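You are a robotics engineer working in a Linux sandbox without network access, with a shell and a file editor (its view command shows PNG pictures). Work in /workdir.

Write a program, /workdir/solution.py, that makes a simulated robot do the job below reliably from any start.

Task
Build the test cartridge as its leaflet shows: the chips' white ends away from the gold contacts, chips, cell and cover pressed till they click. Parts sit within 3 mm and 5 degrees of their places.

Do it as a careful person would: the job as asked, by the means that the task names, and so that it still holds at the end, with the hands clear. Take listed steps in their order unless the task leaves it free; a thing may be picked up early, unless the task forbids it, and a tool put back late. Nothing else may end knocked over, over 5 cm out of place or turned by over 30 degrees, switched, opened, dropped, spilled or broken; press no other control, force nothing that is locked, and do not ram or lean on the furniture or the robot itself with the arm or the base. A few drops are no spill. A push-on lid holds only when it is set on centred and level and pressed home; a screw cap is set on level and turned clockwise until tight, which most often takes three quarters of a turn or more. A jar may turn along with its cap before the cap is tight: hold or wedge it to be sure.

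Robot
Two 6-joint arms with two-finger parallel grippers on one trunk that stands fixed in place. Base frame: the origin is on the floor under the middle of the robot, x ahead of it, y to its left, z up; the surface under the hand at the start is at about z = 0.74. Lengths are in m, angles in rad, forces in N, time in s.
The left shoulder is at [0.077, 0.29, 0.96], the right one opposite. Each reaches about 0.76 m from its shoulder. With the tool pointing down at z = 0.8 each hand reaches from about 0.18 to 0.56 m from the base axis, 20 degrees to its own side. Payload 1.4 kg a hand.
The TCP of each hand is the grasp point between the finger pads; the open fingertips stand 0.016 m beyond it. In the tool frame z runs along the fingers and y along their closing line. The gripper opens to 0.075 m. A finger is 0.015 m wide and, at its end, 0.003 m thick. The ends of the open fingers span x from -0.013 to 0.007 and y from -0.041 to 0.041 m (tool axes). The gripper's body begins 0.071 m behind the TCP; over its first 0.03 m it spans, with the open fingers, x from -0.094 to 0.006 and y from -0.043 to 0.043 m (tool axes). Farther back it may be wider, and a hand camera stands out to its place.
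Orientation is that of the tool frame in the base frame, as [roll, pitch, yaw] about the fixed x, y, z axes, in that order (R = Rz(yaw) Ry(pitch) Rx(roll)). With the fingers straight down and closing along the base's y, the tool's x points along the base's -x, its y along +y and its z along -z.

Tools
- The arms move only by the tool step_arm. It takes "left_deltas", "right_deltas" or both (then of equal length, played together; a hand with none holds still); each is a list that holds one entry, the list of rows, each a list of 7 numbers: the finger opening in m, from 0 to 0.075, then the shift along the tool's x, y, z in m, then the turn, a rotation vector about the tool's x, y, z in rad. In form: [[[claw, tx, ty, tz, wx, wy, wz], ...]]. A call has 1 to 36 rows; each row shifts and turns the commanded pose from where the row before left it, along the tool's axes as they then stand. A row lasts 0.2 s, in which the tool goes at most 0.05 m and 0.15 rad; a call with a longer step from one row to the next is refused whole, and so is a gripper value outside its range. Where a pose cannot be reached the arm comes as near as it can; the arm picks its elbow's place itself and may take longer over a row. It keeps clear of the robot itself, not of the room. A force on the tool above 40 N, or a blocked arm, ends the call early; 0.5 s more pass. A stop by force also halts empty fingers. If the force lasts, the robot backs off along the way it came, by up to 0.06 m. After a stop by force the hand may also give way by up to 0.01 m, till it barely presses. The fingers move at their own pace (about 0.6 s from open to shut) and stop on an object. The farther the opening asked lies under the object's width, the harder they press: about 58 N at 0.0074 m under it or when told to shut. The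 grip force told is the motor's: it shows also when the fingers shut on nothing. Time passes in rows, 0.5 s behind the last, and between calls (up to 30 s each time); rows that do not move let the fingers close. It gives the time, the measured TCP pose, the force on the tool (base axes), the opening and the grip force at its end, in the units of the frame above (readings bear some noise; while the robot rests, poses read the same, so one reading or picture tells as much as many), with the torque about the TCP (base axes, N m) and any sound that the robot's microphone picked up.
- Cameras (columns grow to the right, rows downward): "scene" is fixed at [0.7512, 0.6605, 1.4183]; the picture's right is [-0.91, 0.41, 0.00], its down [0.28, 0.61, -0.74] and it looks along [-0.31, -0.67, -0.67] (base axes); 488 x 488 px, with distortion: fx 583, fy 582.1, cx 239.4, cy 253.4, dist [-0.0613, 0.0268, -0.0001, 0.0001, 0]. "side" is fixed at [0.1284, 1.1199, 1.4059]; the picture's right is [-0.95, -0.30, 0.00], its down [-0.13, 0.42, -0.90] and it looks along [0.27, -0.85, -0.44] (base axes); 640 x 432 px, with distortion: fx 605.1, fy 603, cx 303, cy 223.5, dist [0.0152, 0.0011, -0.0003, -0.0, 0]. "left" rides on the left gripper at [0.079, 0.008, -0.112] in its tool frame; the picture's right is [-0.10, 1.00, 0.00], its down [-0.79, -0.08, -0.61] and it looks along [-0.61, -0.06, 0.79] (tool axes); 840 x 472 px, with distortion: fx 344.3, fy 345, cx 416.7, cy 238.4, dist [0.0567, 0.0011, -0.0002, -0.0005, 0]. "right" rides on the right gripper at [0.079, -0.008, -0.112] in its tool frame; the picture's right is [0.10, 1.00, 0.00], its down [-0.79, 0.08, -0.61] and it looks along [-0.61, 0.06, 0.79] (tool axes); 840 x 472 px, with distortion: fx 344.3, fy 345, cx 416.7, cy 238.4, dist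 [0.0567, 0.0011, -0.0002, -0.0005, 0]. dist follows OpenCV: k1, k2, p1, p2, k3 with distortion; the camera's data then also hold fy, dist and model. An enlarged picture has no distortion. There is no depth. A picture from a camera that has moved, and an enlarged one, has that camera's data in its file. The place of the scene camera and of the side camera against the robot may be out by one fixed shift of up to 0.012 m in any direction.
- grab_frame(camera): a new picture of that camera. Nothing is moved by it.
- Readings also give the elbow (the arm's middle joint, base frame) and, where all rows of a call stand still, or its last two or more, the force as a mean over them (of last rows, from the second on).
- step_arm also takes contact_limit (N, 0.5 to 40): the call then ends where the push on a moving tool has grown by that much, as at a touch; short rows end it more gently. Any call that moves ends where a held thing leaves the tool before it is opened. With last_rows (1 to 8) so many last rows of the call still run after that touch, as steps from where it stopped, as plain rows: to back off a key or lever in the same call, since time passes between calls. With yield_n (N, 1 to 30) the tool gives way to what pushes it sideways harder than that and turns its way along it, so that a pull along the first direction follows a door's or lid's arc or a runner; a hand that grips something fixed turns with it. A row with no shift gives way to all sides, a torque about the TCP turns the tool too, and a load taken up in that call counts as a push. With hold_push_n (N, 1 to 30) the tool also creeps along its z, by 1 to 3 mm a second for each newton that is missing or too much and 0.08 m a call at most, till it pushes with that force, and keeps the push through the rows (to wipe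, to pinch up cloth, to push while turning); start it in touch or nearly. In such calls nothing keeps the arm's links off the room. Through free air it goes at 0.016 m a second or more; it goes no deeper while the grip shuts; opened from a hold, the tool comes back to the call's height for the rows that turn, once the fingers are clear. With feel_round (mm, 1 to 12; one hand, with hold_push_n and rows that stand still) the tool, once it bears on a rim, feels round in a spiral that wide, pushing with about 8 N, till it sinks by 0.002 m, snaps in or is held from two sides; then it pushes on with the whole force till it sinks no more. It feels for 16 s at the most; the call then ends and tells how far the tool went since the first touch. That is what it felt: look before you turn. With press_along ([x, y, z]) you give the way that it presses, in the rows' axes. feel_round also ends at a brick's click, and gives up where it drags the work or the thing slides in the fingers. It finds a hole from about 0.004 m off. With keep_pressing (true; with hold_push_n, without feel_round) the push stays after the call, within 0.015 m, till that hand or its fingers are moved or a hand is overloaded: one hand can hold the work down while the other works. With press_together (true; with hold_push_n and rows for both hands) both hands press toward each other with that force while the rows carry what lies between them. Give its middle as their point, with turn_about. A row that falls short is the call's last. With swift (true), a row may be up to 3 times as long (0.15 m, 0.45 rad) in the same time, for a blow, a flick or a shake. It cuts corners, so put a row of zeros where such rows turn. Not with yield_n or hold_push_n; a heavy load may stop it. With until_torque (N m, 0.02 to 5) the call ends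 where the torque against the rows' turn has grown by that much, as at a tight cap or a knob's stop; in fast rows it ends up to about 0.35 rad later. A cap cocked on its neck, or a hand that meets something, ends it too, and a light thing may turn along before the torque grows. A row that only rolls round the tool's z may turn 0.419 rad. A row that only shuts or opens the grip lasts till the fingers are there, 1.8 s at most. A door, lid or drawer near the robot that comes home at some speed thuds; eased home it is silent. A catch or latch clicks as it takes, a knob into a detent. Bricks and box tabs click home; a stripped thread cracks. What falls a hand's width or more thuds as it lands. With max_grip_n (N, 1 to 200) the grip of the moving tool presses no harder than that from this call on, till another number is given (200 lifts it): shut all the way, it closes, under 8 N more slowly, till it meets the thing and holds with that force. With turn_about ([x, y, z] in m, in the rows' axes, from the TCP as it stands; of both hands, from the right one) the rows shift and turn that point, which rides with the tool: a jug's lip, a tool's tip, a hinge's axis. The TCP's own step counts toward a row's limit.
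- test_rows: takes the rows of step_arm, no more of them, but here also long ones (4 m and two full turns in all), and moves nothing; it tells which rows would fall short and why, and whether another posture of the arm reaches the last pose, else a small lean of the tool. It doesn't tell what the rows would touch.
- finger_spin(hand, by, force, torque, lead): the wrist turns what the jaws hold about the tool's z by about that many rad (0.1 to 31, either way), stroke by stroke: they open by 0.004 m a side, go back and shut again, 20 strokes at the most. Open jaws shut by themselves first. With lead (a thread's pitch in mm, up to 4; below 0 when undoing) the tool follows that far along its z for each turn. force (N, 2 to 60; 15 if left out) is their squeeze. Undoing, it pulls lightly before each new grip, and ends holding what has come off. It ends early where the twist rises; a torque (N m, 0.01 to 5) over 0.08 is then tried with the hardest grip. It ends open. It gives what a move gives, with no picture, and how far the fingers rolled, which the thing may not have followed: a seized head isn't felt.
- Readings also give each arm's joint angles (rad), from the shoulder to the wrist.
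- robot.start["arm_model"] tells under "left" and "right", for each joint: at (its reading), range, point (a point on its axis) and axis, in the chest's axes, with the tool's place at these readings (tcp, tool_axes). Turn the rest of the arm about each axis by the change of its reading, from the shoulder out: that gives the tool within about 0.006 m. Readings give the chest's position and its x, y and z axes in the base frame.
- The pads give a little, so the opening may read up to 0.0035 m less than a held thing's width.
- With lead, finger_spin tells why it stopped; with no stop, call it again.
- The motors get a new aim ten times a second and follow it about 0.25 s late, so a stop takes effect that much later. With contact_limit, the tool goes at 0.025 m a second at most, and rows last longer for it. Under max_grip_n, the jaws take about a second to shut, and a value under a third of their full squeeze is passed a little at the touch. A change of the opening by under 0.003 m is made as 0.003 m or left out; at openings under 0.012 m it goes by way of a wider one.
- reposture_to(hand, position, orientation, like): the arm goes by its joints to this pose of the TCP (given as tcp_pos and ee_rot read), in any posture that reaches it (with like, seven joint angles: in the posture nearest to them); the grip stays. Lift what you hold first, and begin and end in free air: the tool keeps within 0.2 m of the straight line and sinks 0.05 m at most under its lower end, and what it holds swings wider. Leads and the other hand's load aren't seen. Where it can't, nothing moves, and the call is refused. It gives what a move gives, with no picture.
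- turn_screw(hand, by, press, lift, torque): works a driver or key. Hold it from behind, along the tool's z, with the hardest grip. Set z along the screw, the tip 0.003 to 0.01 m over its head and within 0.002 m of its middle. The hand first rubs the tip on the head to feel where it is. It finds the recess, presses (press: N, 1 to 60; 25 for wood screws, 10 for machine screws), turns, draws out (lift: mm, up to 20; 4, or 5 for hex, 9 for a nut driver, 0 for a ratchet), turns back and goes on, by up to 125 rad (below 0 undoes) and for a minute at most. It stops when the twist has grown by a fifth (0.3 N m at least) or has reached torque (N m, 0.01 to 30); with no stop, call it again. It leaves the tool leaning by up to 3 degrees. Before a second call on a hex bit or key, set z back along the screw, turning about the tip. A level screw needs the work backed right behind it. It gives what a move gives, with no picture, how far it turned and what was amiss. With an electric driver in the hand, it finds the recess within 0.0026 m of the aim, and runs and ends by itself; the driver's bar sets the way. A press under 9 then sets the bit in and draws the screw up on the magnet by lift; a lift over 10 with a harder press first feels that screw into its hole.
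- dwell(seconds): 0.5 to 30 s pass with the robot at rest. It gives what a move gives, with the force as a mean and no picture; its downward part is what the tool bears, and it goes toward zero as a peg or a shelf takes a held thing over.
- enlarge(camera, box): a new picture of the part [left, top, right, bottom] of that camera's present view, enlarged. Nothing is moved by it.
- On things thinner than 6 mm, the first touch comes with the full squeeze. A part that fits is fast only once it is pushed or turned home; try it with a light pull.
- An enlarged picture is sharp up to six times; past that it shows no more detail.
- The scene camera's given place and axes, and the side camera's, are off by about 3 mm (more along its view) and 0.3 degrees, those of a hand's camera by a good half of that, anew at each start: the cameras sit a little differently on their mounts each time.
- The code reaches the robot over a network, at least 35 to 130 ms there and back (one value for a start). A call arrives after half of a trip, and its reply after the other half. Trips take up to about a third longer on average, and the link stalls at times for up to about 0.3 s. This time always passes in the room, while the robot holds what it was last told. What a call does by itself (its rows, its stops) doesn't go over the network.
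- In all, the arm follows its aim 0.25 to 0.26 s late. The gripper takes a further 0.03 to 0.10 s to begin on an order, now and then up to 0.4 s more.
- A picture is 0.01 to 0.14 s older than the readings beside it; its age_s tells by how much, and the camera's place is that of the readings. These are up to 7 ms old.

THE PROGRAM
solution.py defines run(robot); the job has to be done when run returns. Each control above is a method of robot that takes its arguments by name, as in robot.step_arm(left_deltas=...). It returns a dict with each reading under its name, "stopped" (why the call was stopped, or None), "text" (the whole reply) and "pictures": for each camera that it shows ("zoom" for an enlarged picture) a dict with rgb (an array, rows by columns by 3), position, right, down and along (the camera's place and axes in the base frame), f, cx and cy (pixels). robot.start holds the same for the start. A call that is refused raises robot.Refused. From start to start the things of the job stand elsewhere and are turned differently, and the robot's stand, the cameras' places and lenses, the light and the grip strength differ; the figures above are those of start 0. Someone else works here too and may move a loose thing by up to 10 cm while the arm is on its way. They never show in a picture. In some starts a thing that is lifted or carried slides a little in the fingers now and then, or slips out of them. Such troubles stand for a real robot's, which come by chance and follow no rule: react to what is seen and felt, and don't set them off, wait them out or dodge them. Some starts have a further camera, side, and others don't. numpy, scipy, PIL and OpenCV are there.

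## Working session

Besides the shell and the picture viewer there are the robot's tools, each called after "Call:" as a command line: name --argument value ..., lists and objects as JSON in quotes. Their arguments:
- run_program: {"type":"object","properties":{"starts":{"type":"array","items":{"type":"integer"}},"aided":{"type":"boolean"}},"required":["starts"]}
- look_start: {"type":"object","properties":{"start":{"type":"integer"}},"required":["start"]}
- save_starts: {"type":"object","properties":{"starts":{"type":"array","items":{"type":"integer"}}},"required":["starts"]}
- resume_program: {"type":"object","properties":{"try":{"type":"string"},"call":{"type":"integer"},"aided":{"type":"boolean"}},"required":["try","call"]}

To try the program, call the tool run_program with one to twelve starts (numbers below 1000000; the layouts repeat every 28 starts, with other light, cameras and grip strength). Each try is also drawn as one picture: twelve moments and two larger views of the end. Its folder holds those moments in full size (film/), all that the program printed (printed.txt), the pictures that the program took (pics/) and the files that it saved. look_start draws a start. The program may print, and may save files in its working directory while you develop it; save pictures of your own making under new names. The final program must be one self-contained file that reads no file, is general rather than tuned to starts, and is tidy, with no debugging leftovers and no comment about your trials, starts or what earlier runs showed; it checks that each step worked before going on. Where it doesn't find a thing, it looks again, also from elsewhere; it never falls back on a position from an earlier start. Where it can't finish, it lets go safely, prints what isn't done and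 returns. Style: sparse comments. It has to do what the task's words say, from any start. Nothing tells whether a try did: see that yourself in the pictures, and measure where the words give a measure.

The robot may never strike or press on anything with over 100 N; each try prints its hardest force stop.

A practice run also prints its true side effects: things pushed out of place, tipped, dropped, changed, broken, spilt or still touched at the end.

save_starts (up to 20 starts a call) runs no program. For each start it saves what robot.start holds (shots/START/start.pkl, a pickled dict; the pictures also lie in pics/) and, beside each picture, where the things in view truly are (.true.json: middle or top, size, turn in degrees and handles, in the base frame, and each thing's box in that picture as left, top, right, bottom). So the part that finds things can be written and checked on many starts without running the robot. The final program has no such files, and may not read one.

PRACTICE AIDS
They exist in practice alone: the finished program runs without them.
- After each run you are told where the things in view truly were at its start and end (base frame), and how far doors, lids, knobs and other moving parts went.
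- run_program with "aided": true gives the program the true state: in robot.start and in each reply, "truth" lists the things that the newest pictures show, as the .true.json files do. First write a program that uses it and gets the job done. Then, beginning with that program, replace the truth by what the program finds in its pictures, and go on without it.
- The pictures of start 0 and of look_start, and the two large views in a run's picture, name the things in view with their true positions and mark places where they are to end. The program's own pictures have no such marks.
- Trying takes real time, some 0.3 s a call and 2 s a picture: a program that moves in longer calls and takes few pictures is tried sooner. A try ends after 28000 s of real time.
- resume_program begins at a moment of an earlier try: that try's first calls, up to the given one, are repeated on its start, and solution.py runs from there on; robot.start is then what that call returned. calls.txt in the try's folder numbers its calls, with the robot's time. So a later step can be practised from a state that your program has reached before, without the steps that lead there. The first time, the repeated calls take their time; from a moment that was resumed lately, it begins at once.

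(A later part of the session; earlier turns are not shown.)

```bash
cd /workdir && ls && wc -l src/*.py && cat src/g_build.py
```

```text
build.sh
dev
last.sh
log.txt
mont.py
pics
res.sh
runs
shots
show.py
solution.py
src
start0
view
   171 src/a_geom.py
   336 src/b_vision.py
   283 src/c_parts.py
   224 src/d_arm.py
   435 src/e_scene.py
   236 src/f_plan.py
   495 src/g_build.py
  2180 total
# ---------------------------------------------------------------- building

class Trouble(Exception):
    """A step did not work; the build recovers and tries again."""


class Builder:
    SPOTS = [(510, 140), (510, -130), (600, 260), (380, 30), (600, -120), (430, 380), (420, -330),
             (600, 400), (600, 50), (330, 250)]  # looked at in turn, they show the bench within reach
    GRIP_FORCE, FIRM_GRIP = 25, 45
    PRESS_FORCES = (22, 26, 32)
    COVER_FORCE = 2  # pushed harder in the grip, the cover would tip the cartridge in its jig

    def __init__(self, robot):
        self.link = Link(robot)
        self.scene = Scene(self.link)
        self.plan = Planner(self.scene)
        self.arms, self.parked, self.lost_at = self.scene.arms, set(), []

    # ---- moving

    def other(self, arm):
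        return next(a for a in self.arms.values() if a is not arm)

    def load(self, arm):
        return next((p for p in self.scene.parts if p.arm is arm), None)

    def check(self, arm, reply):
        part = self.load(arm)
        if part and arm.width() < 3:
            raise Trouble(f"the {part.kind.name} slipped out of the fingers")
        if reply["stopped"]:
            raise Trouble(reply["stopped"])

    def raised(self, arm, T):
        """T, or so much higher that the gripper and its load pass over everything."""
        P, part = hand_points(T, arm.width()), self.load(arm)
        if part:
            P = np.vstack([P, apply(T @ part.held, part.kind.corners)])
        return shift(z=max(0, Scene.TABLE_HEIGHT + 46 - P[:, 2].min())) @ T

    def travel(self, arm, T, claw=None):
        """Goes to T, by way of an easy posture if the direct way is barred."""
        self.parked.discard(arm)
        self.check(arm, arm.follow(self.route(arm, T), claw))
        if arm.cut_short and norm(gap(arm.T, T)) > 20:
            for goal in (tool_pose((330, 300 * HANDS[arm.hand], 900)), T):
                self.check(arm, arm.follow(self.route(arm, goal)))
        if arm.adrift or norm(gap(arm.aim, arm.read())[:3]) > 14:
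            arm.restate_aim()

    def route(self, arm, T):
        """Up, across by the joints so that the wrist turns the way it can, and down."""
        start, end = self.raised(arm, arm.T), self.raised(arm, T)
        q0, q1 = joints_for(arm.hand, start), joints_for(arm.hand, end)
        step = 30 if self.load(arm) else 42
        if np.isnan(q0 + q1).any():
            across = between(start, end, step, 7)
        else:
            rows = np.ceil(1.3 * max(norm(gap(start, end)[:3]) / step, norm(q1 - q0) / 0.14)) + 1
            share = (1 - np.cos(np.linspace(0, np.pi, int(rows) + 1)[1:])) / 2
            share = 0.5 * share + 0.5 * np.arange(1, rows + 1) / rows
            across = [self.raised(arm, forward(arm.hand, q0 + (q1 - q0) * s)[0]) for s in share]
        return between(arm.T, start, 20, 7) + across + between(end, T, 20, 7)

    def park(self, arm):
        if arm not in self.parked:
            self.travel(arm, tool_pose((280, 410 * HANDS[arm.hand], 950)))
            self.parked.add(arm)

    def take_turn(self, hand):
        self.park(self.other(self.arms[hand]))
        return self.arms[hand]

    def home(self, arm, now, target, marks, back, tolerance, observe):
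        """Corrects the arm until the marks of the pose now() lie on those of target().

        Gives how far it is still out along back, the way it came from.
        """
        aim = shift(z=0.8) @ arm.reading_for(target() @ inv(now()) @ arm.T)
        for attempt in range(16):
            self.check(arm, arm.settle(aim, 7 * back))
            observe()
            off = apply(now(), marks) - apply(target(), marks)
            along = off @ back
            aside = np.linalg.norm(off - np.outer(along, back), axis=1).max()
            allowed = tolerance * min(1 + 0.1 * attempt, 2.1)
            if aside < allowed and abs(along.mean()) < 3 and np.ptp(along) < 1.8:
                return along.mean()
            gain = max(0.45, 0.7 ** attempt)
            aim = nudged(now(), gain * gap(now(), target())) @ inv(now()) @ arm.aim
        raise Trouble("the hand does not come to its place")

    # ---- looking

    def prepare(self):
        for arm in self.arms.values():
            self.park(arm)
            arm.calibrate()
        self.scene.find_kit()
        for spot in self.SPOTS:
            if self.scene.kit is None:
                arm = self.view(spot, 400)
                self.scene.find_kit(arm.shoot())
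        if self.scene.kit is None:
            raise Trouble("the kit is not to be seen")

    def view(self, spot, distance):
        hand, T = viewpoint((*spot[:2], Scene.TABLE_HEIGHT), distance)
        arm = self.take_turn(hand)
        self.travel(arm, T, 0)
        return arm

    def survey(self, kinds, patience=3):
        """Looks from one place after another until these kinds are found."""
        views = [(spot, 300) for spot in self.lost_at] + [(spot, 460) for spot in self.SPOTS]
        self.lost_at = []
        for spot, distance in views:
            if not self.scene.missing(kinds):
                break
            self.scene.search(self.view(spot, distance), sum(STEPS, []), patience)

    def forget(self, part):
        self.lost_at.append(part.middle())
        self.scene.lost[part.kind] = part.T
        self.scene.parts.remove(part)

    def observe(self, arm, part, spread=2, turning=4, at_work=False):
        """A close look at a part and, at_work, at its seat too."""
        also = [Part(part.kind, self.scene.seat(part.kind)).around(10)] if at_work else []
        wider = max(6, 2 * spread)
        for again, margin, doubt in ((False, 2 + 2 * spread, (spread, turning)),
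                                     (True, 3 * wider, (wider, 14))):
            if again and (at_work or part.arm is not arm):
                self.scene.locate(arm, 10)
            focus = np.vstack([part.around(margin), *also])
            pic = self.scene.look(arm, focus, part.kind.on is BOARD) if at_work else arm.shoot(focus)
            if (again or pic.anchored or not at_work) and self.scene.find(part, pic, *doubt).sure():
                return pic
        if not part.arm and not part.clicked:
            self.forget(part)
        raise Trouble(f"the {part.kind.name} is not where it was")

    def misfit(self, part):
        """How far the part's corners are from their places: sideways, and its middle in height."""
        seat = self.scene.seat(part.kind)
        off = apply(inv(seat) @ part.T, part.kind.feet) - part.kind.feet
        return np.linalg.norm(off[:, :2], axis=1).max(), off[:, 2].mean(), tilt(inv(seat) @ part.T)

    def perched(self, part):
        """Whether the part is in its place, even if it rocks there on what it has to snap past."""
        aside, high, slant = self.misfit(part)
        if part.kind.presses and part.kind is not UNREAD_CHIP:
            return aside < 2.2 + slant / 8 and high < part.kind.proud + 5 and slant < 35
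        return self.seated(part)

    def entered(self, part):
        aside, high, slant = self.misfit(part)
        return aside < 1.7 and high < (5.9 if part.kind.presses else 4.2) and slant < 18

    def seated(self, part):
        aside, high, slant = self.misfit(part)
        level = -2 < high < 1.1 + 1.5 * part.clicked and slant < 3
        return part.kind is not UNREAD_CHIP and aside < 2.2 and level

    # ---- handling

    def close_on(self, arm, part, G, width, back):
        """From a little way off along back: lines the fingers up with grip G, moves in and shuts."""
        P = hand_points(part.T @ G, width + Planner.SPARE_TO_TAKE)
        clear = (apply(part.T, part.kind.corners) @ back).max() - (P @ back).min() + 3
        solids = self.scene.solids(part)
        hover = next((h for h in clear + np.arange(0, 24, 4) if clearance(P + h * back, solids) > 5), clear)
        marks = lattice((-6, 6, -width / 2, width / 2, TIP, TIP), 100)
        out = self.home(arm, lambda: arm.T, lambda: shift(*hover * back) @ part.T @ G, marks, back, 1.2,
                        lambda: self.observe(arm, part))
        arm.push(-(hover + out) * back, 2)
        for attempt in range(5):
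            self.observe(arm, part, 1.2, 3)
            off = gap(arm.T, part.T @ G)[:3]
            deep = off @ back
            if -0.9 - 0.1 * attempt < deep < 1.2 + 0.5 * attempt and norm(off) < 2.8 + 0.4 * attempt:
                break
            if norm(off) > 7 - attempt or attempt == 4:
                raise Trouble(f"the fingers do not get round the {part.kind.name}")
            arm.push(0.6 * off + 0.5 * min(deep, 0) * back)
        if not self.shut(arm, width, back):
            raise Trouble(f"the fingers missed the {part.kind.name}")

    def shut(self, arm, width, back):
        """Whether the fingers close to that width. Stopped just short, they hold the foam too."""
        for _ in range(6):
            arm.grip(0, max_grip_n=self.GRIP_FORCE)
            reached = arm.width()
            if min(width - 4.5, 0.83 * width) < reached < width + 0.35:
                return True
            arm.grip(max(width, reached) + 6)
            if not width < reached < width + 2:
                break
            arm.push(1.5 * back)
        return False

    def pick(self, part):
        chosen = None
        for _ in range(4):
            costs = self.plan.pick(part)
            hand = min(costs, key=lambda h: costs[h].min())
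            if not np.isfinite(costs[hand].min()):
                self.dislodge(part)
                raise Trouble(f"the {part.kind.name} could not be gripped where it lay")
            if chosen and costs[chosen[0]][chosen[1]] < costs[hand].min() + 1.2:
                break
            chosen = hand, costs[hand].argmin()
            arm, grip = self.take_turn(hand), chosen[1]
            self.travel(arm, self.raised(arm, shift(z=28) @ part.T @ part.kind.grips[grip]),
                        part.kind.widths[grip] + Planner.SPARE_TO_TAKE)
            self.scene.locate(arm)
            pic = self.observe(arm, part, 5, 8)
            if part.kind in BIG_CHIPS + [UNREAD_CHIP] and label_in_sight(part.T, pic):
                self.scene.read_chip(part, pic, 1.2, 3)
        G = part.kind.grips[grip]
        back = self.way_up(part.T @ G)
        self.close_on(arm, part, G, part.kind.widths[grip], back)
        part.put(part.T @ G @ inv(part.kind.holds[grip]), arm)
        if self.scene.wedged(part):
            self.pull_free(part)
        else:
            self.check(arm, arm.push(16 * back, 2))
        self.observe(arm, part, 2.5, 6)

    def dislodge(self, part):
        """Pushes a part away from what keeps the fingers off it."""
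        (hand, tool, way), up = self.plan.sweep(part), np.array([0, 0, 1.0])
        if hand:
            arm = self.take_turn(hand)
            self.travel(arm, shift(z=35) @ tool, 0)
            self.scene.locate(arm)
            self.observe(arm, part, 5, 8)
            out = self.home(arm, lambda: arm.T, lambda: shift(z=16) @ tool, [[0, 0, TIP]], up, 1.5,
                            lambda: self.scene.look(arm))
            arm.push(-(16 + out) * up, 2)
            arm.push(way, 8)
            part.put(shift(*0.7 * way) @ part.T)
        self.forget(part)

    def pull_free(self, part):
        """Rocks a wedged part out under a light pull while the other hand holds the kit down."""
        arm, holder, free = part.arm, self.other(part.arm), False
        tool = self.plan.hold_down(part, holder.hand)
        if tool is not None:
            self.travel(holder, shift(z=25) @ tool, 0)
            self.scene.locate(holder)
            holder.go(shift(z=3) @ tool)
            holder.bear(holder.downward(tool[:3, 3]), 27, [6] + [3] * 12)
            arm.grip(0, max_grip_n=self.FIRM_GRIP)
            start, rest, low = arm.aim, arm.lift_force(), arm.T[2, 3]
            for _ in range(16):
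                rise = 5 * (rest - arm.lift_force() < 10)
                aim = shift(*-rise * arm.downward(part.middle())) @ arm.aim
                stopped = arm.command([nudged(aim, np.r_[0, 0, 0, angle * part.T[:3, 1]])
                                       for angle in (7, 0, -7, 0) * 2])["stopped"]
                free = not stopped and arm.T[2, 3] > low + 14 and rest - arm.lift_force() < 7
                if stopped or free:
                    break
            if not free:
                arm.command(between(arm.aim, start, 10, 5))
            holder.go(shift(z=25) @ tool, step=10)
            self.park(holder)
        if not free:
            self.let_go(arm, 16 * self.way_up(arm.T))
            raise Trouble(f"the {part.kind.name} sticks in the foam")
        self.scene.follow_kit()

    @staticmethod
    def way_up(tool):
        """Upward, as far as that lies in the plane of the pads."""
        up = np.array([0, 0, 1]) - tool[2, 1] * tool[:3, 1]
        return up / norm(up)

    def let_go(self, arm, back, spare=Planner.SPARE_TO_LEAVE):
        part = self.load(arm)
        if part:
            part.put(part.T)
        arm.grip(arm.width() + 1 + spare)
        arm.push(back, 2)

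    def lay_down(self, part, place):
        arm = part.arm
        self.travel(arm, shift(z=22) @ place @ inv(part.held))
        self.scene.locate(arm)
        self.observe(arm, part, 2.5, 6)
        self.check(arm, arm.go(shift(z=6) @ place @ inv(part.held)))
        self.scene.locate(arm)
        arm.push([0, 0, place[2, 3] - part.T[2, 3] - 2.5], 4)
        self.let_go(arm, 18 * self.way_up(arm.T))
        part.put(shift(z=place[2, 3] - part.T[2, 3]) @ part.T)
        self.observe(arm, part, 4, 8)

    def hand_over(self, part):
        """Turns a part over by passing it from hand to hand."""
        giver, taker = part.arm, self.other(part.arm)
        place, grip = self.plan.meeting(part, taker.hand)
        if place is None:
            raise Trouble(f"there is no way to turn the {part.kind.name} over")
        G, width = part.kind.holds[grip], part.kind.widths[grip]
        self.travel(giver, place @ inv(part.held))
        self.observe(giver, part, 2.5, 6)
        self.travel(taker, part.T @ G @ shift(z=-75), width + Planner.SPARE_TO_TAKE)
        self.check(taker, taker.go(part.T @ G @ shift(z=-45)))
        self.scene.find_holder(part, self.scene.locate(taker))
        if part.kind in BIG_CHIPS + [UNREAD_CHIP]:
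            supposed = part.T
            if not any(self.scene.read_chip(part, taker.shoot(part.around(2 * spread)), spread, 8)
                       for spread in (6, 12)):
                raise Trouble("the chip's label cannot be read")
            if supposed[:3, 0] @ part.T[:3, 0] < 0:
                G = turn(z=180) @ G
        else:
            self.observe(taker, part, 6, 8)
        self.close_on(taker, part, G, width, -(part.T @ G)[:3, 2])
        part.put(part.T, taker)
        self.let_go(giver, -70 * giver.T[:3, 2], 12)
        self.park(giver)
        self.observe(taker, part, 3, 8)

    def fetch(self, part):
        """Ends with the part held in a way that suits its seat."""
        for attempt in range(4):
            self.pick(part)
            for turned in (False, True):
                direct = self.plan.seat_cost(part.arm.hand, part, self.plan.present_grip(part))[0]
                if part.kind is UNREAD_CHIP:
                    direct = np.inf
                if direct < Planner.REGRIP + 1 + 3 * attempt:
                    return
                detour, place = self.plan.place_to_lay(part)
                if direct < detour + Planner.REGRIP + 1:
                    return
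                if np.isfinite(detour):
                    self.lay_down(part, place)
                    break
                if turned or part.held[2, 2] < -0.3:
                    raise Trouble(f"the {part.kind.name} is badly held")
                self.hand_over(part)
        raise Trouble(f"no grip on the {part.kind.name} suits its place")

    def insert(self, part):
        arm, kind = part.arm, part.kind
        up = np.array([0, 0, 1.0])

        def above():
            return shift(*0.3 * arm.inward()[:2], kind.hover) @ self.scene.seat(kind)

        def observe(spread=2):
            if not self.observe(arm, part, spread, 2 * spread, True).anchored:
                if kind.on:
                    self.scene.part(kind.on).built = False
                raise Trouble(f"the place for the {kind.name} is not to be seen")

        for _ in range(2):
            self.travel(arm, shift(z=16) @ above() @ inv(part.held))
            if self.scene.locate(arm).anchored or not self.scene.follow_kit():
                break
        observe(3)
        for _ in range(3):
            out = self.home(arm, lambda: part.T, above, kind.feet, up, 0.7 if kind.on is SHELL else 0.5, observe)
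            arm.push(-(kind.hover + out - kind.proud + 2.5) * up, 4)
            observe()
            if self.entered(part):
                if kind.presses:
                    arm.grip(0, max_grip_n=self.FIRM_GRIP)
                    self.bear_down(arm, part, self.COVER_FORCE if kind is COVER else self.PRESS_FORCES[0])
                spare = Planner.SPARE_TO_LEAVE * (2 if kind is COVER else 1)
                self.let_go(arm, 16 * self.way_up(arm.T), spare)
                self.observe(arm, part, 2, 8, True)
                return arm
            self.check(arm, arm.push((kind.hover + 6) * up, 2))
        raise Trouble(f"the {kind.name} does not go in")

    def bear_down(self, arm, part, force):
        """Pushes a part down and toward the middle of its seat, and eases off again."""
        start, off = arm.aim, gap(self.scene.seat(part.kind), part.T)[:2]
        way = arm.downward(part.middle()) - 0.35 * np.r_[off.clip(-1, 1), 0]
        clicks = self.link.clicks
        arm.bear(way, force, [8] + [4] * 6)
        for aim in between(arm.aim, start, 4.5, 5):
            arm.command([aim])
            if arm.lift_force() < 1.5:
                break
        part.clicked |= self.link.clicks > clicks

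    def press(self, part, last):
        """Presses on the part with both fingertips till it clicks."""
        hand, tool, opening = self.plan.press(part, last)
        arm, up = self.take_turn(hand), np.array([0, 0, 1.0])
        height = part.kind.proud + 6
        self.travel(arm, shift(z=height + 10) @ tool, opening)
        self.scene.locate(arm)
        for force in self.PRESS_FORCES:
            self.home(arm, lambda: arm.T, lambda: shift(z=height) @ tool, [[0, 0, TIP]], up, 1.0,
                      lambda: self.scene.look(arm, part.around(14), part.kind.on is BOARD))
            arm.push(-(height - part.kind.proud + 2) * up, 3)
            self.bear_down(arm, part, force)
            self.check(arm, arm.go(shift(z=height + 12) @ tool))
            self.observe(arm, part, 2, 8, True)
            if part.clicked or not self.perched(part):
                break

    def install(self, part):
        if not part.clicked:
            arm = self.inspect(part) if self.perched(part) else None
            if not self.perched(part):
                self.fetch(part)
                arm = self.insert(part)
            if part.kind.presses and self.perched(part) and not (part.clicked and self.seated(part)):
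                self.press(part, arm)
        if not (part.clicked or self.seated(part)):
            raise Trouble(f"the {part.kind.name} does not sit in its place")
        self.scene.build_in(part)

    def inspect(self, part):
        arm = self.view(part.middle(), 160 + 2 * part.kind.radius)
        self.scene.locate(arm)
        self.observe(arm, part, 3, 8, part.kind.on is BOARD)
        return arm

    def recover(self):
        """Lays down what is still held and lifts both hands clear."""
        for arm in sorted(self.arms.values(), key=lambda a: self.load(a) is not None):
            part = self.load(arm)
            if part:
                arm.grip(0)
            if arm not in self.parked:
                arm.push(-25 * arm.T[:3, 2] if arm.T[2, 2] > -0.6 else 20 * self.way_up(arm.T), 2)
            if part and arm.width() < 3:
                self.forget(part)
            if self.load(arm):
                self.set_aside(part)
            else:
                self.park(arm)

    def set_aside(self, part):
        arm = part.arm
        self.scene.follow_kit()
        rests = [turn(y=pitch) @ turn(x=roll) for roll, pitch in UPRIGHT + UPSIDE_DOWN]
        cost, place = min((self.plan.place_to_lay(part, rest) for rest in rests), key=lambda o: o[0])
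        if np.isfinite(cost):
            self.travel(arm, shift(z=25) @ place @ inv(part.held))
        arm.push([0, 0, -(part.middle()[2] - Scene.TABLE_HEIGHT + 10)], 20, contact_limit=12)
        self.let_go(arm, 25 * self.way_up(arm.T), 10)
        self.forget(part)

    def next_part(self, kinds):
        """The part of this step that is easiest to fetch."""
        self.survey(kinds, 5)
        todo = [p for p in self.scene.parts if not p.built
                and (p.kind in kinds or p.kind is UNREAD_CHIP and kinds is BIG_CHIPS)]
        if not todo:
            raise Trouble(f"the {self.scene.missing(kinds)[0].name} is not to be found")
        if len(todo) == 1:
            return todo[0]
        return min(todo, key=lambda p: -1 if self.perched(p) else min(map(np.min, self.plan.pick(p).values())))

    def unbuilt(self, kinds):
        built = self.scene.fastened + [part.kind for part in self.scene.parts if part.built]
        return [kind for kind in kinds if kind not in built]

    def build(self):
        self.prepare()
        self.survey(sum(STEPS, []))
        troubles = [0] * len(STEPS)
        while self.unbuilt(sum(STEPS, [])):
            step = next(k for k, kinds in enumerate(STEPS) if self.unbuilt(kinds))
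            try:
                self.install(self.next_part(STEPS[step]))
            except Trouble as trouble:
                print("Trouble:", trouble)
                troubles[step] += 1
                if troubles[step] > 4 + 2 * len(STEPS[step]):
                    raise
                self.recover()
                self.scene.follow_kit()


def run(robot):
    builder = Builder(robot)
    try:
        builder.build()
    except (Trouble, robot.Refused) as trouble:
        print("Giving up:", trouble)
    builder.recover()
    for arm in builder.arms.values():
        builder.park(arm)
    left = builder.unbuilt(sum(STEPS, []))
    print("Not fitted: " + ", ".join(kind.name for kind in left) if left else "The cartridge is built.")
```

```bash
cd /workdir && cat src/e_scene.py
```

```text
# ---------------------------------------------------------------- finding things

def slopes(rgb):
    """Colour gradients, evened out so that faint and strong edges count nearly alike."""
    image = cv2.GaussianBlur(rgb.astype("f4"), (0, 0), 1.1)
    g = np.dstack([cv2.Sobel(image, -1, 1, 0), cv2.Sobel(image, -1, 0, 1)]) / 8
    g /= np.sqrt((g ** 2).sum(2, keepdims=True) + 36)
    return g[..., :3].copy(), g[..., 3:].copy()


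class Stencil:
    """Slides small drawings of a kind of part over the picture, up to reach mm from a point."""

    def __init__(self, pic, kind, point, reach):
        uv, zoom = pic.project(point), pic.fx / norm(point - pic.T[:3, 3])
        half, scale = 1.25 * kind.radius * zoom, min(1, 26 / (kind.radius * zoom))
        self.window = pic.cut(uv - half - reach * zoom, uv + half + reach * zoom, scale)
        self.stamp = pic.cut(uv - half, uv + half, 2 * scale)
        self.usable = (self.window and self.stamp and self.stamp.w // 2 <= self.window.w
                       and self.stamp.h // 2 <= self.window.h)
        if self.usable:
            self.seen = slopes(self.window.rgb)
            self.ground = np.median(self.window.rgb.reshape(-1, 3), 0)

    def by_edges(self, rgb, _):
        model = slopes(rgb)
        match = sum(cv2.matchTemplate(a, b, cv2.TM_CCORR) for a, b in zip(self.seen, model))
        return match / np.sqrt(1 + np.square(model).sum())

    def by_colours(self, rgb, mask):
        seen, model = (np.log(image.astype("f4") + 25) for image in (self.window.rgb, rgb))
        return -cv2.matchTemplate(seen, model, cv2.TM_SQDIFF, mask=mask) / (1 + mask.sum())

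    def match(self, kind, T, measure):
        """How well a part posed like T matches at best, and where its middle is in the window."""
        drawing = Drawing(self.stamp, [(kind.shape, T)])
        size, mask = (self.stamp.w // 2, self.stamp.h // 2), drawing.ids >= 0
        rgb, mask = (cv2.resize(image.astype("f4"), size, interpolation=cv2.INTER_AREA)
                     for image in (np.where(mask[..., None], drawing.rgb, self.ground), mask))
        _, best, _, corner = cv2.minMaxLoc(measure(rgb, mask))
        return best, corner + (self.stamp.project(apply(T, kind.middle)) - 0.5) / 2


def likely_poses(pic, kinds, spot, tier):
    """The kinds and poses, lying about spot, whose drawings are most like the picture."""
    point, found = spot + [0, 0, kinds[0].middle[2]], []
    stencil = Stencil(pic, kinds[0], point, 0.95 * kinds[0].radius)
    for kind in kinds if stencil.usable else []:
        for (roll, pitch), yaw in itertools.product(kind.rests[tier], range(0, 360, 15)):
            T = turn(z=yaw) @ turn(y=pitch) @ turn(x=roll) @ shift(*-kind.middle)
            level = spot[2] - apply(T, kind.corners)[:, 2].min()
            there = shift(*pic.on_level(pic.project(point), level)) @ T
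            likeness, uv = stencil.match(kind, there, stencil.by_edges)
            found.append((likeness, kind, shift(*stencil.window.on_level(uv, level)) @ T))
    return [f[1:] for f in sorted(found, key=lambda f: -f[0])]


def strangeness(pic, bodies):
    """For each pixel, 0 to 1: how unlike it is to what the known bodies should show there."""
    drawing = Drawing(pic, bodies)
    seen, model = (np.log(cv2.GaussianBlur(rgb.astype("f4"), (0, 0), 0.8) + 25)
                   for rgb in (pic.rgb, drawing.rgb))
    hidden = drawing.hands(9) > 0
    off = seen - model
    off[hidden] = np.median(off[~hidden], 0)
    usual = cv2.medianBlur((off * 80 + 128).clip(0, 255).astype(np.uint8), 75)
    amount = np.abs(off - (usual - 128.0) / 80).max(2).astype("f4")
    return cv2.erode((amount - 0.12) / 0.3, np.ones((2, 2))).clip(0, 1) * ~hidden


def colour_error(pic, bodies, others):
    """How far the picture's colours are from the bodies', but for their brightness as a whole."""
    drawing = Drawing(pic, bodies + others)
    mine = drawing.shows(len(bodies))
    off = np.log((pic.rgb[mine] + 25.0) / (drawing.rgb[mine] + 25))
    return np.abs(off - np.median(off)).max(1).mean() if mine.any() else np.inf


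def explains(pic, bodies, others):
    """Whether the picture's colours are more like the bodies' than like those behind them."""
    without, drawing = Drawing(pic, others), Drawing(pic, bodies + others)
    mine, seen = drawing.shows(len(bodies)), np.log(pic.rgb + 25.0)
    rest = ~mine & (without.hands(9) == 0)
    if mine.sum() < 100 or rest.sum() < 100:
        return False
    seen -= np.median((seen - np.log(without.rgb + 25))[rest], 0)
    there, absent = ((seen - np.log(d.rgb + 25))[mine] for d in (drawing, without))
    there -= np.median(there).clip(-0.2, 0.2)
    return np.abs(there).max(1).mean() < 0.85 * np.abs(absent).max(1).mean() + 0.03


def in_the_open(pic, body, others):
    return Drawing(pic, [body] + others).shows(1).sum() > 0.45 * Drawing(pic, [body]).shows(1).sum()


def mat_pose(pic, level):
    """Roughly where the kit's blue mat lies."""
    cell = 4
    x, y = np.meshgrid(np.arange(150, 900, cell), np.arange(-700, 700, cell), indexing="ij")
    P = np.stack([x, y, np.full(x.shape, level)], -1)
    uv = pic.project(P).astype("f4")
    r, g, b = np.moveaxis(cv2.remap(pic.rgb, uv[..., 0], uv[..., 1], cv2.INTER_LINEAR) + 1.0, -1, 0)
    votes = np.where((b > 1.2 * r) & (g > 1.15 * r) & (b < 1.7 * g), 1, -0.3 * pic.shows(P)).astype("f4")
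    u, v = np.meshgrid(*[np.arange(-300, 301, cell)] * 2, indexing="ij")
    found = []
    for yaw in range(-90, 90, 3):
        along = apply(turn(z=-yaw), np.stack([u, v, 0 * u], -1))
        mat = (np.abs(along[..., :2]) <= [100, 280]).all(-1).astype("f4")
        _, best, _, (j, i) = cv2.minMaxLoc(cv2.filter2D(votes, -1, mat, borderType=cv2.BORDER_CONSTANT))
        found.append((best, x[i, j], y[i, j], yaw))
    _, x, y, yaw = max(found)
    return shift(x, y, level) @ turn(z=yaw)


class Part:
    """A part that has been found. While an arm holds it, held is its pose in that tool."""

    def __init__(self, kind, T):
        self.kind, self.lying = kind, T
        self.built = self.clicked = False
        self.arm = self.held = None

    @property
    def T(self):
        return self.arm.T @ self.held if self.arm else self.lying

    def put(self, T, arm=None):
        self.lying, self.arm, self.held = T, arm, arm and inv(arm.T) @ T

    def seen(self, T, pic):
        """Seen by the other hand, it tells where the holding hand is rather than how it is held."""
        if self.arm and self.arm.hand != pic.camera:
            self.arm.T = T @ inv(self.held)
        else:
            self.put(T, self.arm)

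    def middle(self):
        return apply(self.T, self.kind.middle)

    def around(self, margin):
        return apply(self.T, lattice(self.kind.bounds + np.tile([-margin, margin], 3), 1000))


class Scene:
    """What is known of the bench. Its frame is the base's, as near as the kit's pose tells it."""

    TABLE_HEIGHT = 740

    def __init__(self, link):
        self.link, self.kit, self.parts = link, None, []
        self.fastened = []  # kinds that have clicked home, and now go with the part that they are on
        self.lost = {}  # where parts that went missing were last seen
        self.doubtful = []  # spots that looked like a part but showed none
        self.arms = {hand: Arm(link, hand) for hand in HANDS}

    def part(self, kind):
        return next((p for p in self.parts if p.kind is kind), None)

    def seat(self, kind):
        if kind is UNREAD_CHIP:
            kind = self.unknown(BIG_CHIPS)[0]
        return (self.part(kind.on).T if kind.on else self.kit) @ kind.seat

    def unknown(self, kinds):
        return [kind for kind in kinds if not self.part(kind) and kind not in self.fastened]

    def missing(self, kinds):
        absent = self.unknown(kinds)
        unread = [p for p in self.parts if p.kind is UNREAD_CHIP]
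        if len(unread) >= len(set(absent) & set(BIG_CHIPS)):
            return [kind for kind in absent if kind not in BIG_CHIPS]
        return absent

    def members(self, kind, T):
        return [(kind, T)] + [(k, T @ k.seat) for k in self.fastened if k.on is kind]

    def shapes(self, kind, T):
        return [(k.shape, at) for k, at in self.members(kind, T)]

    def bodies(self, but=None, built=None):
        """Shapes and poses: all of them, those that stand fast (built), or the others."""
        fast, rest = [(KIT, self.kit)], []
        for part in self.parts:
            if part is not but:
                (fast if part.built else rest).extend(self.shapes(part.kind, part.T))
        for arm in self.arms.values():
            rest += finger_bodies(arm.T, arm.width()) + [(PALM, arm.T)]
        return {True: fast, False: rest, None: fast + rest}[built]

    def solids(self, but=None):
        return sum((solids_at(T, kind.boxes) for p in self.parts if p is not but and not p.arm
                    for kind, T in self.members(p.kind, p.T)), solids_at(self.kit, KIT_BOXES))

    def ground(self, P):
        """The height of the mat or the table under P."""
        on_mat = (np.abs(apply(inv(self.kit), P)[..., :2]) < [100, 280]).all(-1)
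        return self.kit[2, 3] + np.where(on_mat, 0, TABLE)

    def height(self, kind, T):
        """How far a part at T is over the ground."""
        corners = apply(T, kind.corners)
        return (corners[:, 2] - self.ground(corners)).min()

    def wedged(self, part):
        """Whether the part sticks in a foam block otherwise than through the block's slots."""
        x0, x1, y0, y1 = part.kind.bounds[:4] + [1.5, -1.5, 0.3, -0.3]
        T = inv(self.kit) @ part.T
        P = apply(T, lattice((x0, x1, y0, y1, 2, 2), 2))
        return any(((np.abs(P - [x, y, 7]) < [a, b, 4.5]).all(1)).any() and norm(T[:2, 3] - [x, y]) > 3
                   for x, y, a, b in FOAMS)

    def follow_kit(self):
        """Whether the kit was pushed. If so, what lies on it is taken to have gone along."""
        before = self.kit
        riders = [p for p in self.parts if not p.arm and self.ground(p.middle()) == before[2, 3]]
        self.find_kit()
        moved = gap(before, self.kit)
        if norm(moved[:3]) + 4 * abs(moved[5]) < 12 or abs(moved[5]) > 90:
            self.kit = before
        for part in riders:
            part.put(self.kit @ inv(before) @ part.T)
        return self.kit is not before

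    def find_kit(self, pic=None):
        pic = pic or Picture.of(self.link.call("grab_frame", camera="scene")["pictures"]["scene"])
        level = self.TABLE_HEIGHT - TABLE
        eye, rough = pic.T[:3, 3], mat_pose(pic, level)
        parts = [(KIT, np.eye(4)), (SHELL.shape, SHELL.seat)]
        fit = max((fit_pose([pic], parts, rough @ turn(z=yaw), variance(15, 12, 1.5, 3), [],
                            (25, 12, 6, 3, 2)) for yaw in (0, 180)), key=lambda f: f.score)
        if fit.sure(0.35, 60):
            kit = shift(*fit.T[:2, 3], level) @ turn(z=heading(fit.T))
            slant = apply(kit @ inv(fit.T), eye) - eye
            self.kit = shift(*-slant[:2]) @ kit

    def locate(self, arm, slack=0):
        """Wide looks, till the hand is found and no longer creeps."""
        for _ in range(4):
            before = arm.T
            pic = self.look(arm, slack=slack)
            if norm(gap(before, arm.T)[:3]) < 4 and (pic.anchored or slack):
                break
            slack = 10
            self.link.call("dwell", seconds=1)
        return pic

    def look(self, arm, focus=None, on_board=False, slack=0):
        """A picture from the arm's camera. What stands fast in it tells where the arm truly is.

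        on_board lets the board alone settle that, since all else has a little play against it.
        """
        pic = arm.shoot(focus)
        T, cov = arm.T, 4 * arm.doubt() + slack ** 2 * variance(1, 1, 0.2, 0.2)
        fast = [(shape, inv(T) @ at) for shape, at in self.bodies(built=True)]
        rest = self.bodies(built=False)
        doubt = np.sqrt(np.trace(cov[:3, :3])) + 2 * np.sqrt(np.trace(cov[3:, 3:]))
        radii = [r for r in (40, 20, 8, 4) if r < 1.5 * doubt] + [2, 1]
        radii += [0.5] * (focus is not None)
        fit = fit_pose([pic], fast, T, cov, rest, radii[:-2] if on_board else radii)
        if slack:
            near = fit_pose([pic], fast, T, cov, rest, (4, 2, 1))
            fit = max(fit, near, key=lambda f: f.score * f.sure(0.4))
        if on_board:
            rest += [(shape, fit.T @ at) for shape, at in fast if shape is not BOARD.shape]
            board = [(shape, at) for shape, at in fast if shape is BOARD.shape]
            fit = fit_pose([pic], board, fit.T, cov, rest, (2, 1, 0.5), T)
        if fit.sure(0.4):
            arm.seen_at(T @ inv(fit.T) @ T, fit.cov)
            for other in self.arms.values():
                if not other.error.sightings:
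                    other.drift[:3] = arm.drift[:3]
        pic.T, pic.anchored = arm.T @ arm.mount, fit.sure(0.4)
        return pic

    def fit(self, kind, T, pic, spread, turning, but=None):
        """The best pose near T. Unless the part is held, a level one is preferred."""
        radii = [r for r in (24, 12, 6, 3) if r <= 2.5 * spread] + [1.5, 0.8, 0.5]
        middle = shift(*kind.middle)
        guesses = [(T @ middle, turning, 0)]
        if abs(T[2, 2]) > 0.96 and not (but and but.arm):
            guesses.append((levelled(T @ middle), 0.8, 0.04))
        looks = [self.shapes(kind, inv(middle))] + [[(shape, inv(middle))] for shape in kind.guises]
        others = self.bodies(but)
        fits = [(fit_pose([pic], shapes, guess, variance(spread, spread, lean, turning), others, radii),
                 bonus) for guess, lean, bonus in guesses for shapes in looks]
        fit = max(fits, key=lambda f: f[0].score + f[1])[0]
        fit.T = fit.T @ inv(middle)
        return fit

    def merit(self, pic, kind, fit, but=None):
        return fit.score - colour_error(pic, self.shapes(kind, fit.T), self.bodies(but))

    def believable(self, pic, kind, fit):
        if not fit.sure() or not -12 < self.height(kind, fit.T) < 30:
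            return False
        return fit.sure(0.8, 80) or explains(pic, self.shapes(kind, fit.T), self.bodies())

    def find(self, part, pic, spread, turning):
        """Corrects a part's pose by a picture, if the part is there; gives the fit."""
        fit = self.fit(part.kind, part.T, pic, spread, turning, part)
        while spread > 1.1 and not fit.sure(0.7):
            spread, turning = spread / 2, turning / 2
            fit = max(fit, self.fit(part.kind, part.T, pic, spread, turning, part), key=lambda f: f.score * f.sure())
        if fit.sure():
            part.seen(fit.T, pic)
        return fit

    def candidates(self, part):
        """Each kind and turn that a part may prove to have once it is seen from above."""
        if part.kind not in BIG_CHIPS + [UNREAD_CHIP]:
            return [(part.kind, 0)]
        kinds = self.unknown(BIG_CHIPS) + [part.kind] * (part.kind in BIG_CHIPS)
        return list(itertools.product(kinds, (0, 180)))

    def find_holder(self, part, pic):
        """Roughly, by the other hand's picture of the part, where the hand that holds it is."""
        middle = part.middle()
        stencil = Stencil(pic, part.kind, middle, 35)
        if stencil.usable:
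            _, uv = max((stencil.match(kind, part.T @ turn(z=yaw), stencil.by_colours)
                         for kind, yaw in self.candidates(part)), key=lambda match: match[0])
            there = pic.T[:3, 3] + apply(inv(pic.T), middle)[2] * stencil.window.rays(uv)
            part.arm.T = shift(*there - middle) @ part.arm.T

    def read_chip(self, part, pic, spread, turning):
        """Whether the chip is there, with any label that it may have, either way round."""
        fits = [(self.fit(kind, part.T @ turn(z=yaw), pic, spread, turning, part), kind, yaw)
                for kind, yaw in self.candidates(part)]
        fit, kind, yaw = max(fits, key=lambda f: self.merit(pic, f[1], f[0], part))
        if fit.sure():
            part.kind = kind
            part.put(part.T @ turn(z=yaw), part.arm)
            part.seen(fit.T, pic)
        return fit.sure()

    def usual_places(self, kind):
        places = [self.kit @ home for home in kind.homes]
        if kind in self.lost and kind.on and self.part(kind.on):
            places += [self.seat(kind) @ shift(z=kind.proud), self.lost[kind]]
        return places

    def search(self, arm, kinds, patience):
        """Looks for the missing ones among kinds in what the arm's camera sees."""
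        wide = self.locate(arm)
        for kind in self.missing(kinds):
            for place in self.usual_places(kind):
                part = Part(kind, place)
                if self.in_sight(wide, part.around(0)) > 0.3:
                    pic = arm.shoot(part.around(10))
                    if self.believable(pic, kind, self.find(part, pic, 2, 3)):
                        self.add(part)
                        break
        for group in ([COVER], [BOARD], [SHELL], BIG_CHIPS, [LOGIC_CHIP], [CELL]):
            failed, first = [], group[0]
            if any(self.in_sight(wide, Part(first, self.kit @ T).around(0)) < 0.3 for T in first.homes):
                continue
            while len(failed) < patience:
                wanted = [kind for kind in self.missing(kinds) if kind in group]
                spot = self.strange_spot(wide, first.radius, failed) if wanted else None
                if spot is None:
                    break
                zoom = arm.shoot(spot + lattice((-1, 1, -1, 1, 0, 0), 2) * 2.3 * first.radius)
                if not self.identify(zoom, wanted + [UNREAD_CHIP] * (group is BIG_CHIPS), spot):
                    failed.append(spot)
            self.doubtful += failed

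    def add(self, part):
        self.parts.append(part)
        if part.kind is SHELL and norm(gap(part.T, self.seat(SHELL))) < 3.5:
            part.put(self.seat(SHELL))
            part.built = True

    def build_in(self, part):
        if part.kind.presses:
            self.parts.remove(part)
            self.fastened.append(part.kind)
        else:
            seat = self.seat(part.kind)
            off = inv(seat) @ part.T
            part.put(seat @ shift(*off[:2, 3]) @ turn(z=heading(off)))
            part.built = True

    def in_sight(self, pic, P):
        """The share of the points that the picture shows."""
        u, v = pic.project(P[pic.shows(P, 5)]).astype(int).T
        return (Drawing(pic, self.bodies()).hands(4)[v, u] == 0).sum() / len(P)

    def strange_spot(self, pic, radius, failed):
        """The place within reach that looks most like an unknown thing of that size."""
        uv = np.stack(np.meshgrid(np.arange(pic.w), np.arange(pic.h)), -1)
        P = pic.on_level(uv, self.kit[2, 3])
        x, y = P[..., 0], np.abs(P[..., 1])
        within = (x > 220) & (y < 540) & (np.hypot(x - 60, y - 300) < 700)
        x, y, _ = np.moveaxis(apply(inv(self.kit), P), -1, 0)
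        lettering = (np.abs(x + 91) < 6) & (np.abs(y) < 48) & (np.ptp(pic.rgb, axis=2) < 70)
        strange = strangeness(pic, self.bodies()) * (within & ~lettering)
        strange *= np.clip(1 - (x - LEAFLET_FOOT) / 40, 0, 1)
        for spots, weight in ((failed, 0), (self.doubtful, 0.4)):
            if spots:
                near = cKDTree(spots).query(P[::4, ::4])[0] < radius + 12
                strange[cv2.resize(near.astype(np.uint8), (pic.w, pic.h)) > 0] *= weight
        size = radius * pic.fx / norm(P[pic.h // 4, pic.w // 2] - pic.T[:3, 3])
        _, most, _, peak = cv2.minMaxLoc(cv2.GaussianBlur(strange.astype("f4"), (0, 0), 0.45 * size))
        if most < 0.04:
            return None
        level = self.ground(P[peak[::-1]])
        if (np.abs(apply(inv(self.seat(SHELL)), pic.on_level(peak, level + 15)))[:2] < [29, 62]).all():
            level = level + 10 * any(p.built for p in self.parts if p.kind is BOARD)
        return pic.on_level(peak, level + 5) - [0, 0, 5]

    def identify(self, pic, kinds, spot):
        found, known = [], [apply(T, k.middle) for p in self.parts for k, T in self.members(p.kind, p.T)]
        for tier in (0, 1):
            for kind, T in likely_poses(pic, kinds, spot, tier)[:5]:
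                fit = self.fit(kind, T, pic, 5, 12)
                alone = all(norm(apply(fit.T, kind.middle) - middle) > 7 for middle in known)
                if fit.sure(0.62, 40) and alone and self.believable(pic, kind, fit):
                    if in_the_open(pic, (kind.shape, fit.T), self.bodies()):
                        found.append((self.merit(pic, kind, fit), fit, kind))
            if any(fit.sure(0.75) for _, fit, _ in found):
                break
        if found:
            _, fit, kind = max(found, key=lambda f: f[0])
            unread = kind in BIG_CHIPS and not label_in_sight(fit.T, pic)
            ray = pic.T[:3, 3] - fit.T[:3, 3]
            sunk = max(0, -self.height(kind, fit.T))
            self.add(Part(UNREAD_CHIP if unread else kind, shift(*sunk * ray / ray[2]) @ fit.T))
        return bool(found)


def label_in_sight(T, pic):
    way = pic.T[:3, 3] - T[:3, 3]
    return T[:3, 2] @ way > 0.15 * norm(way)
```

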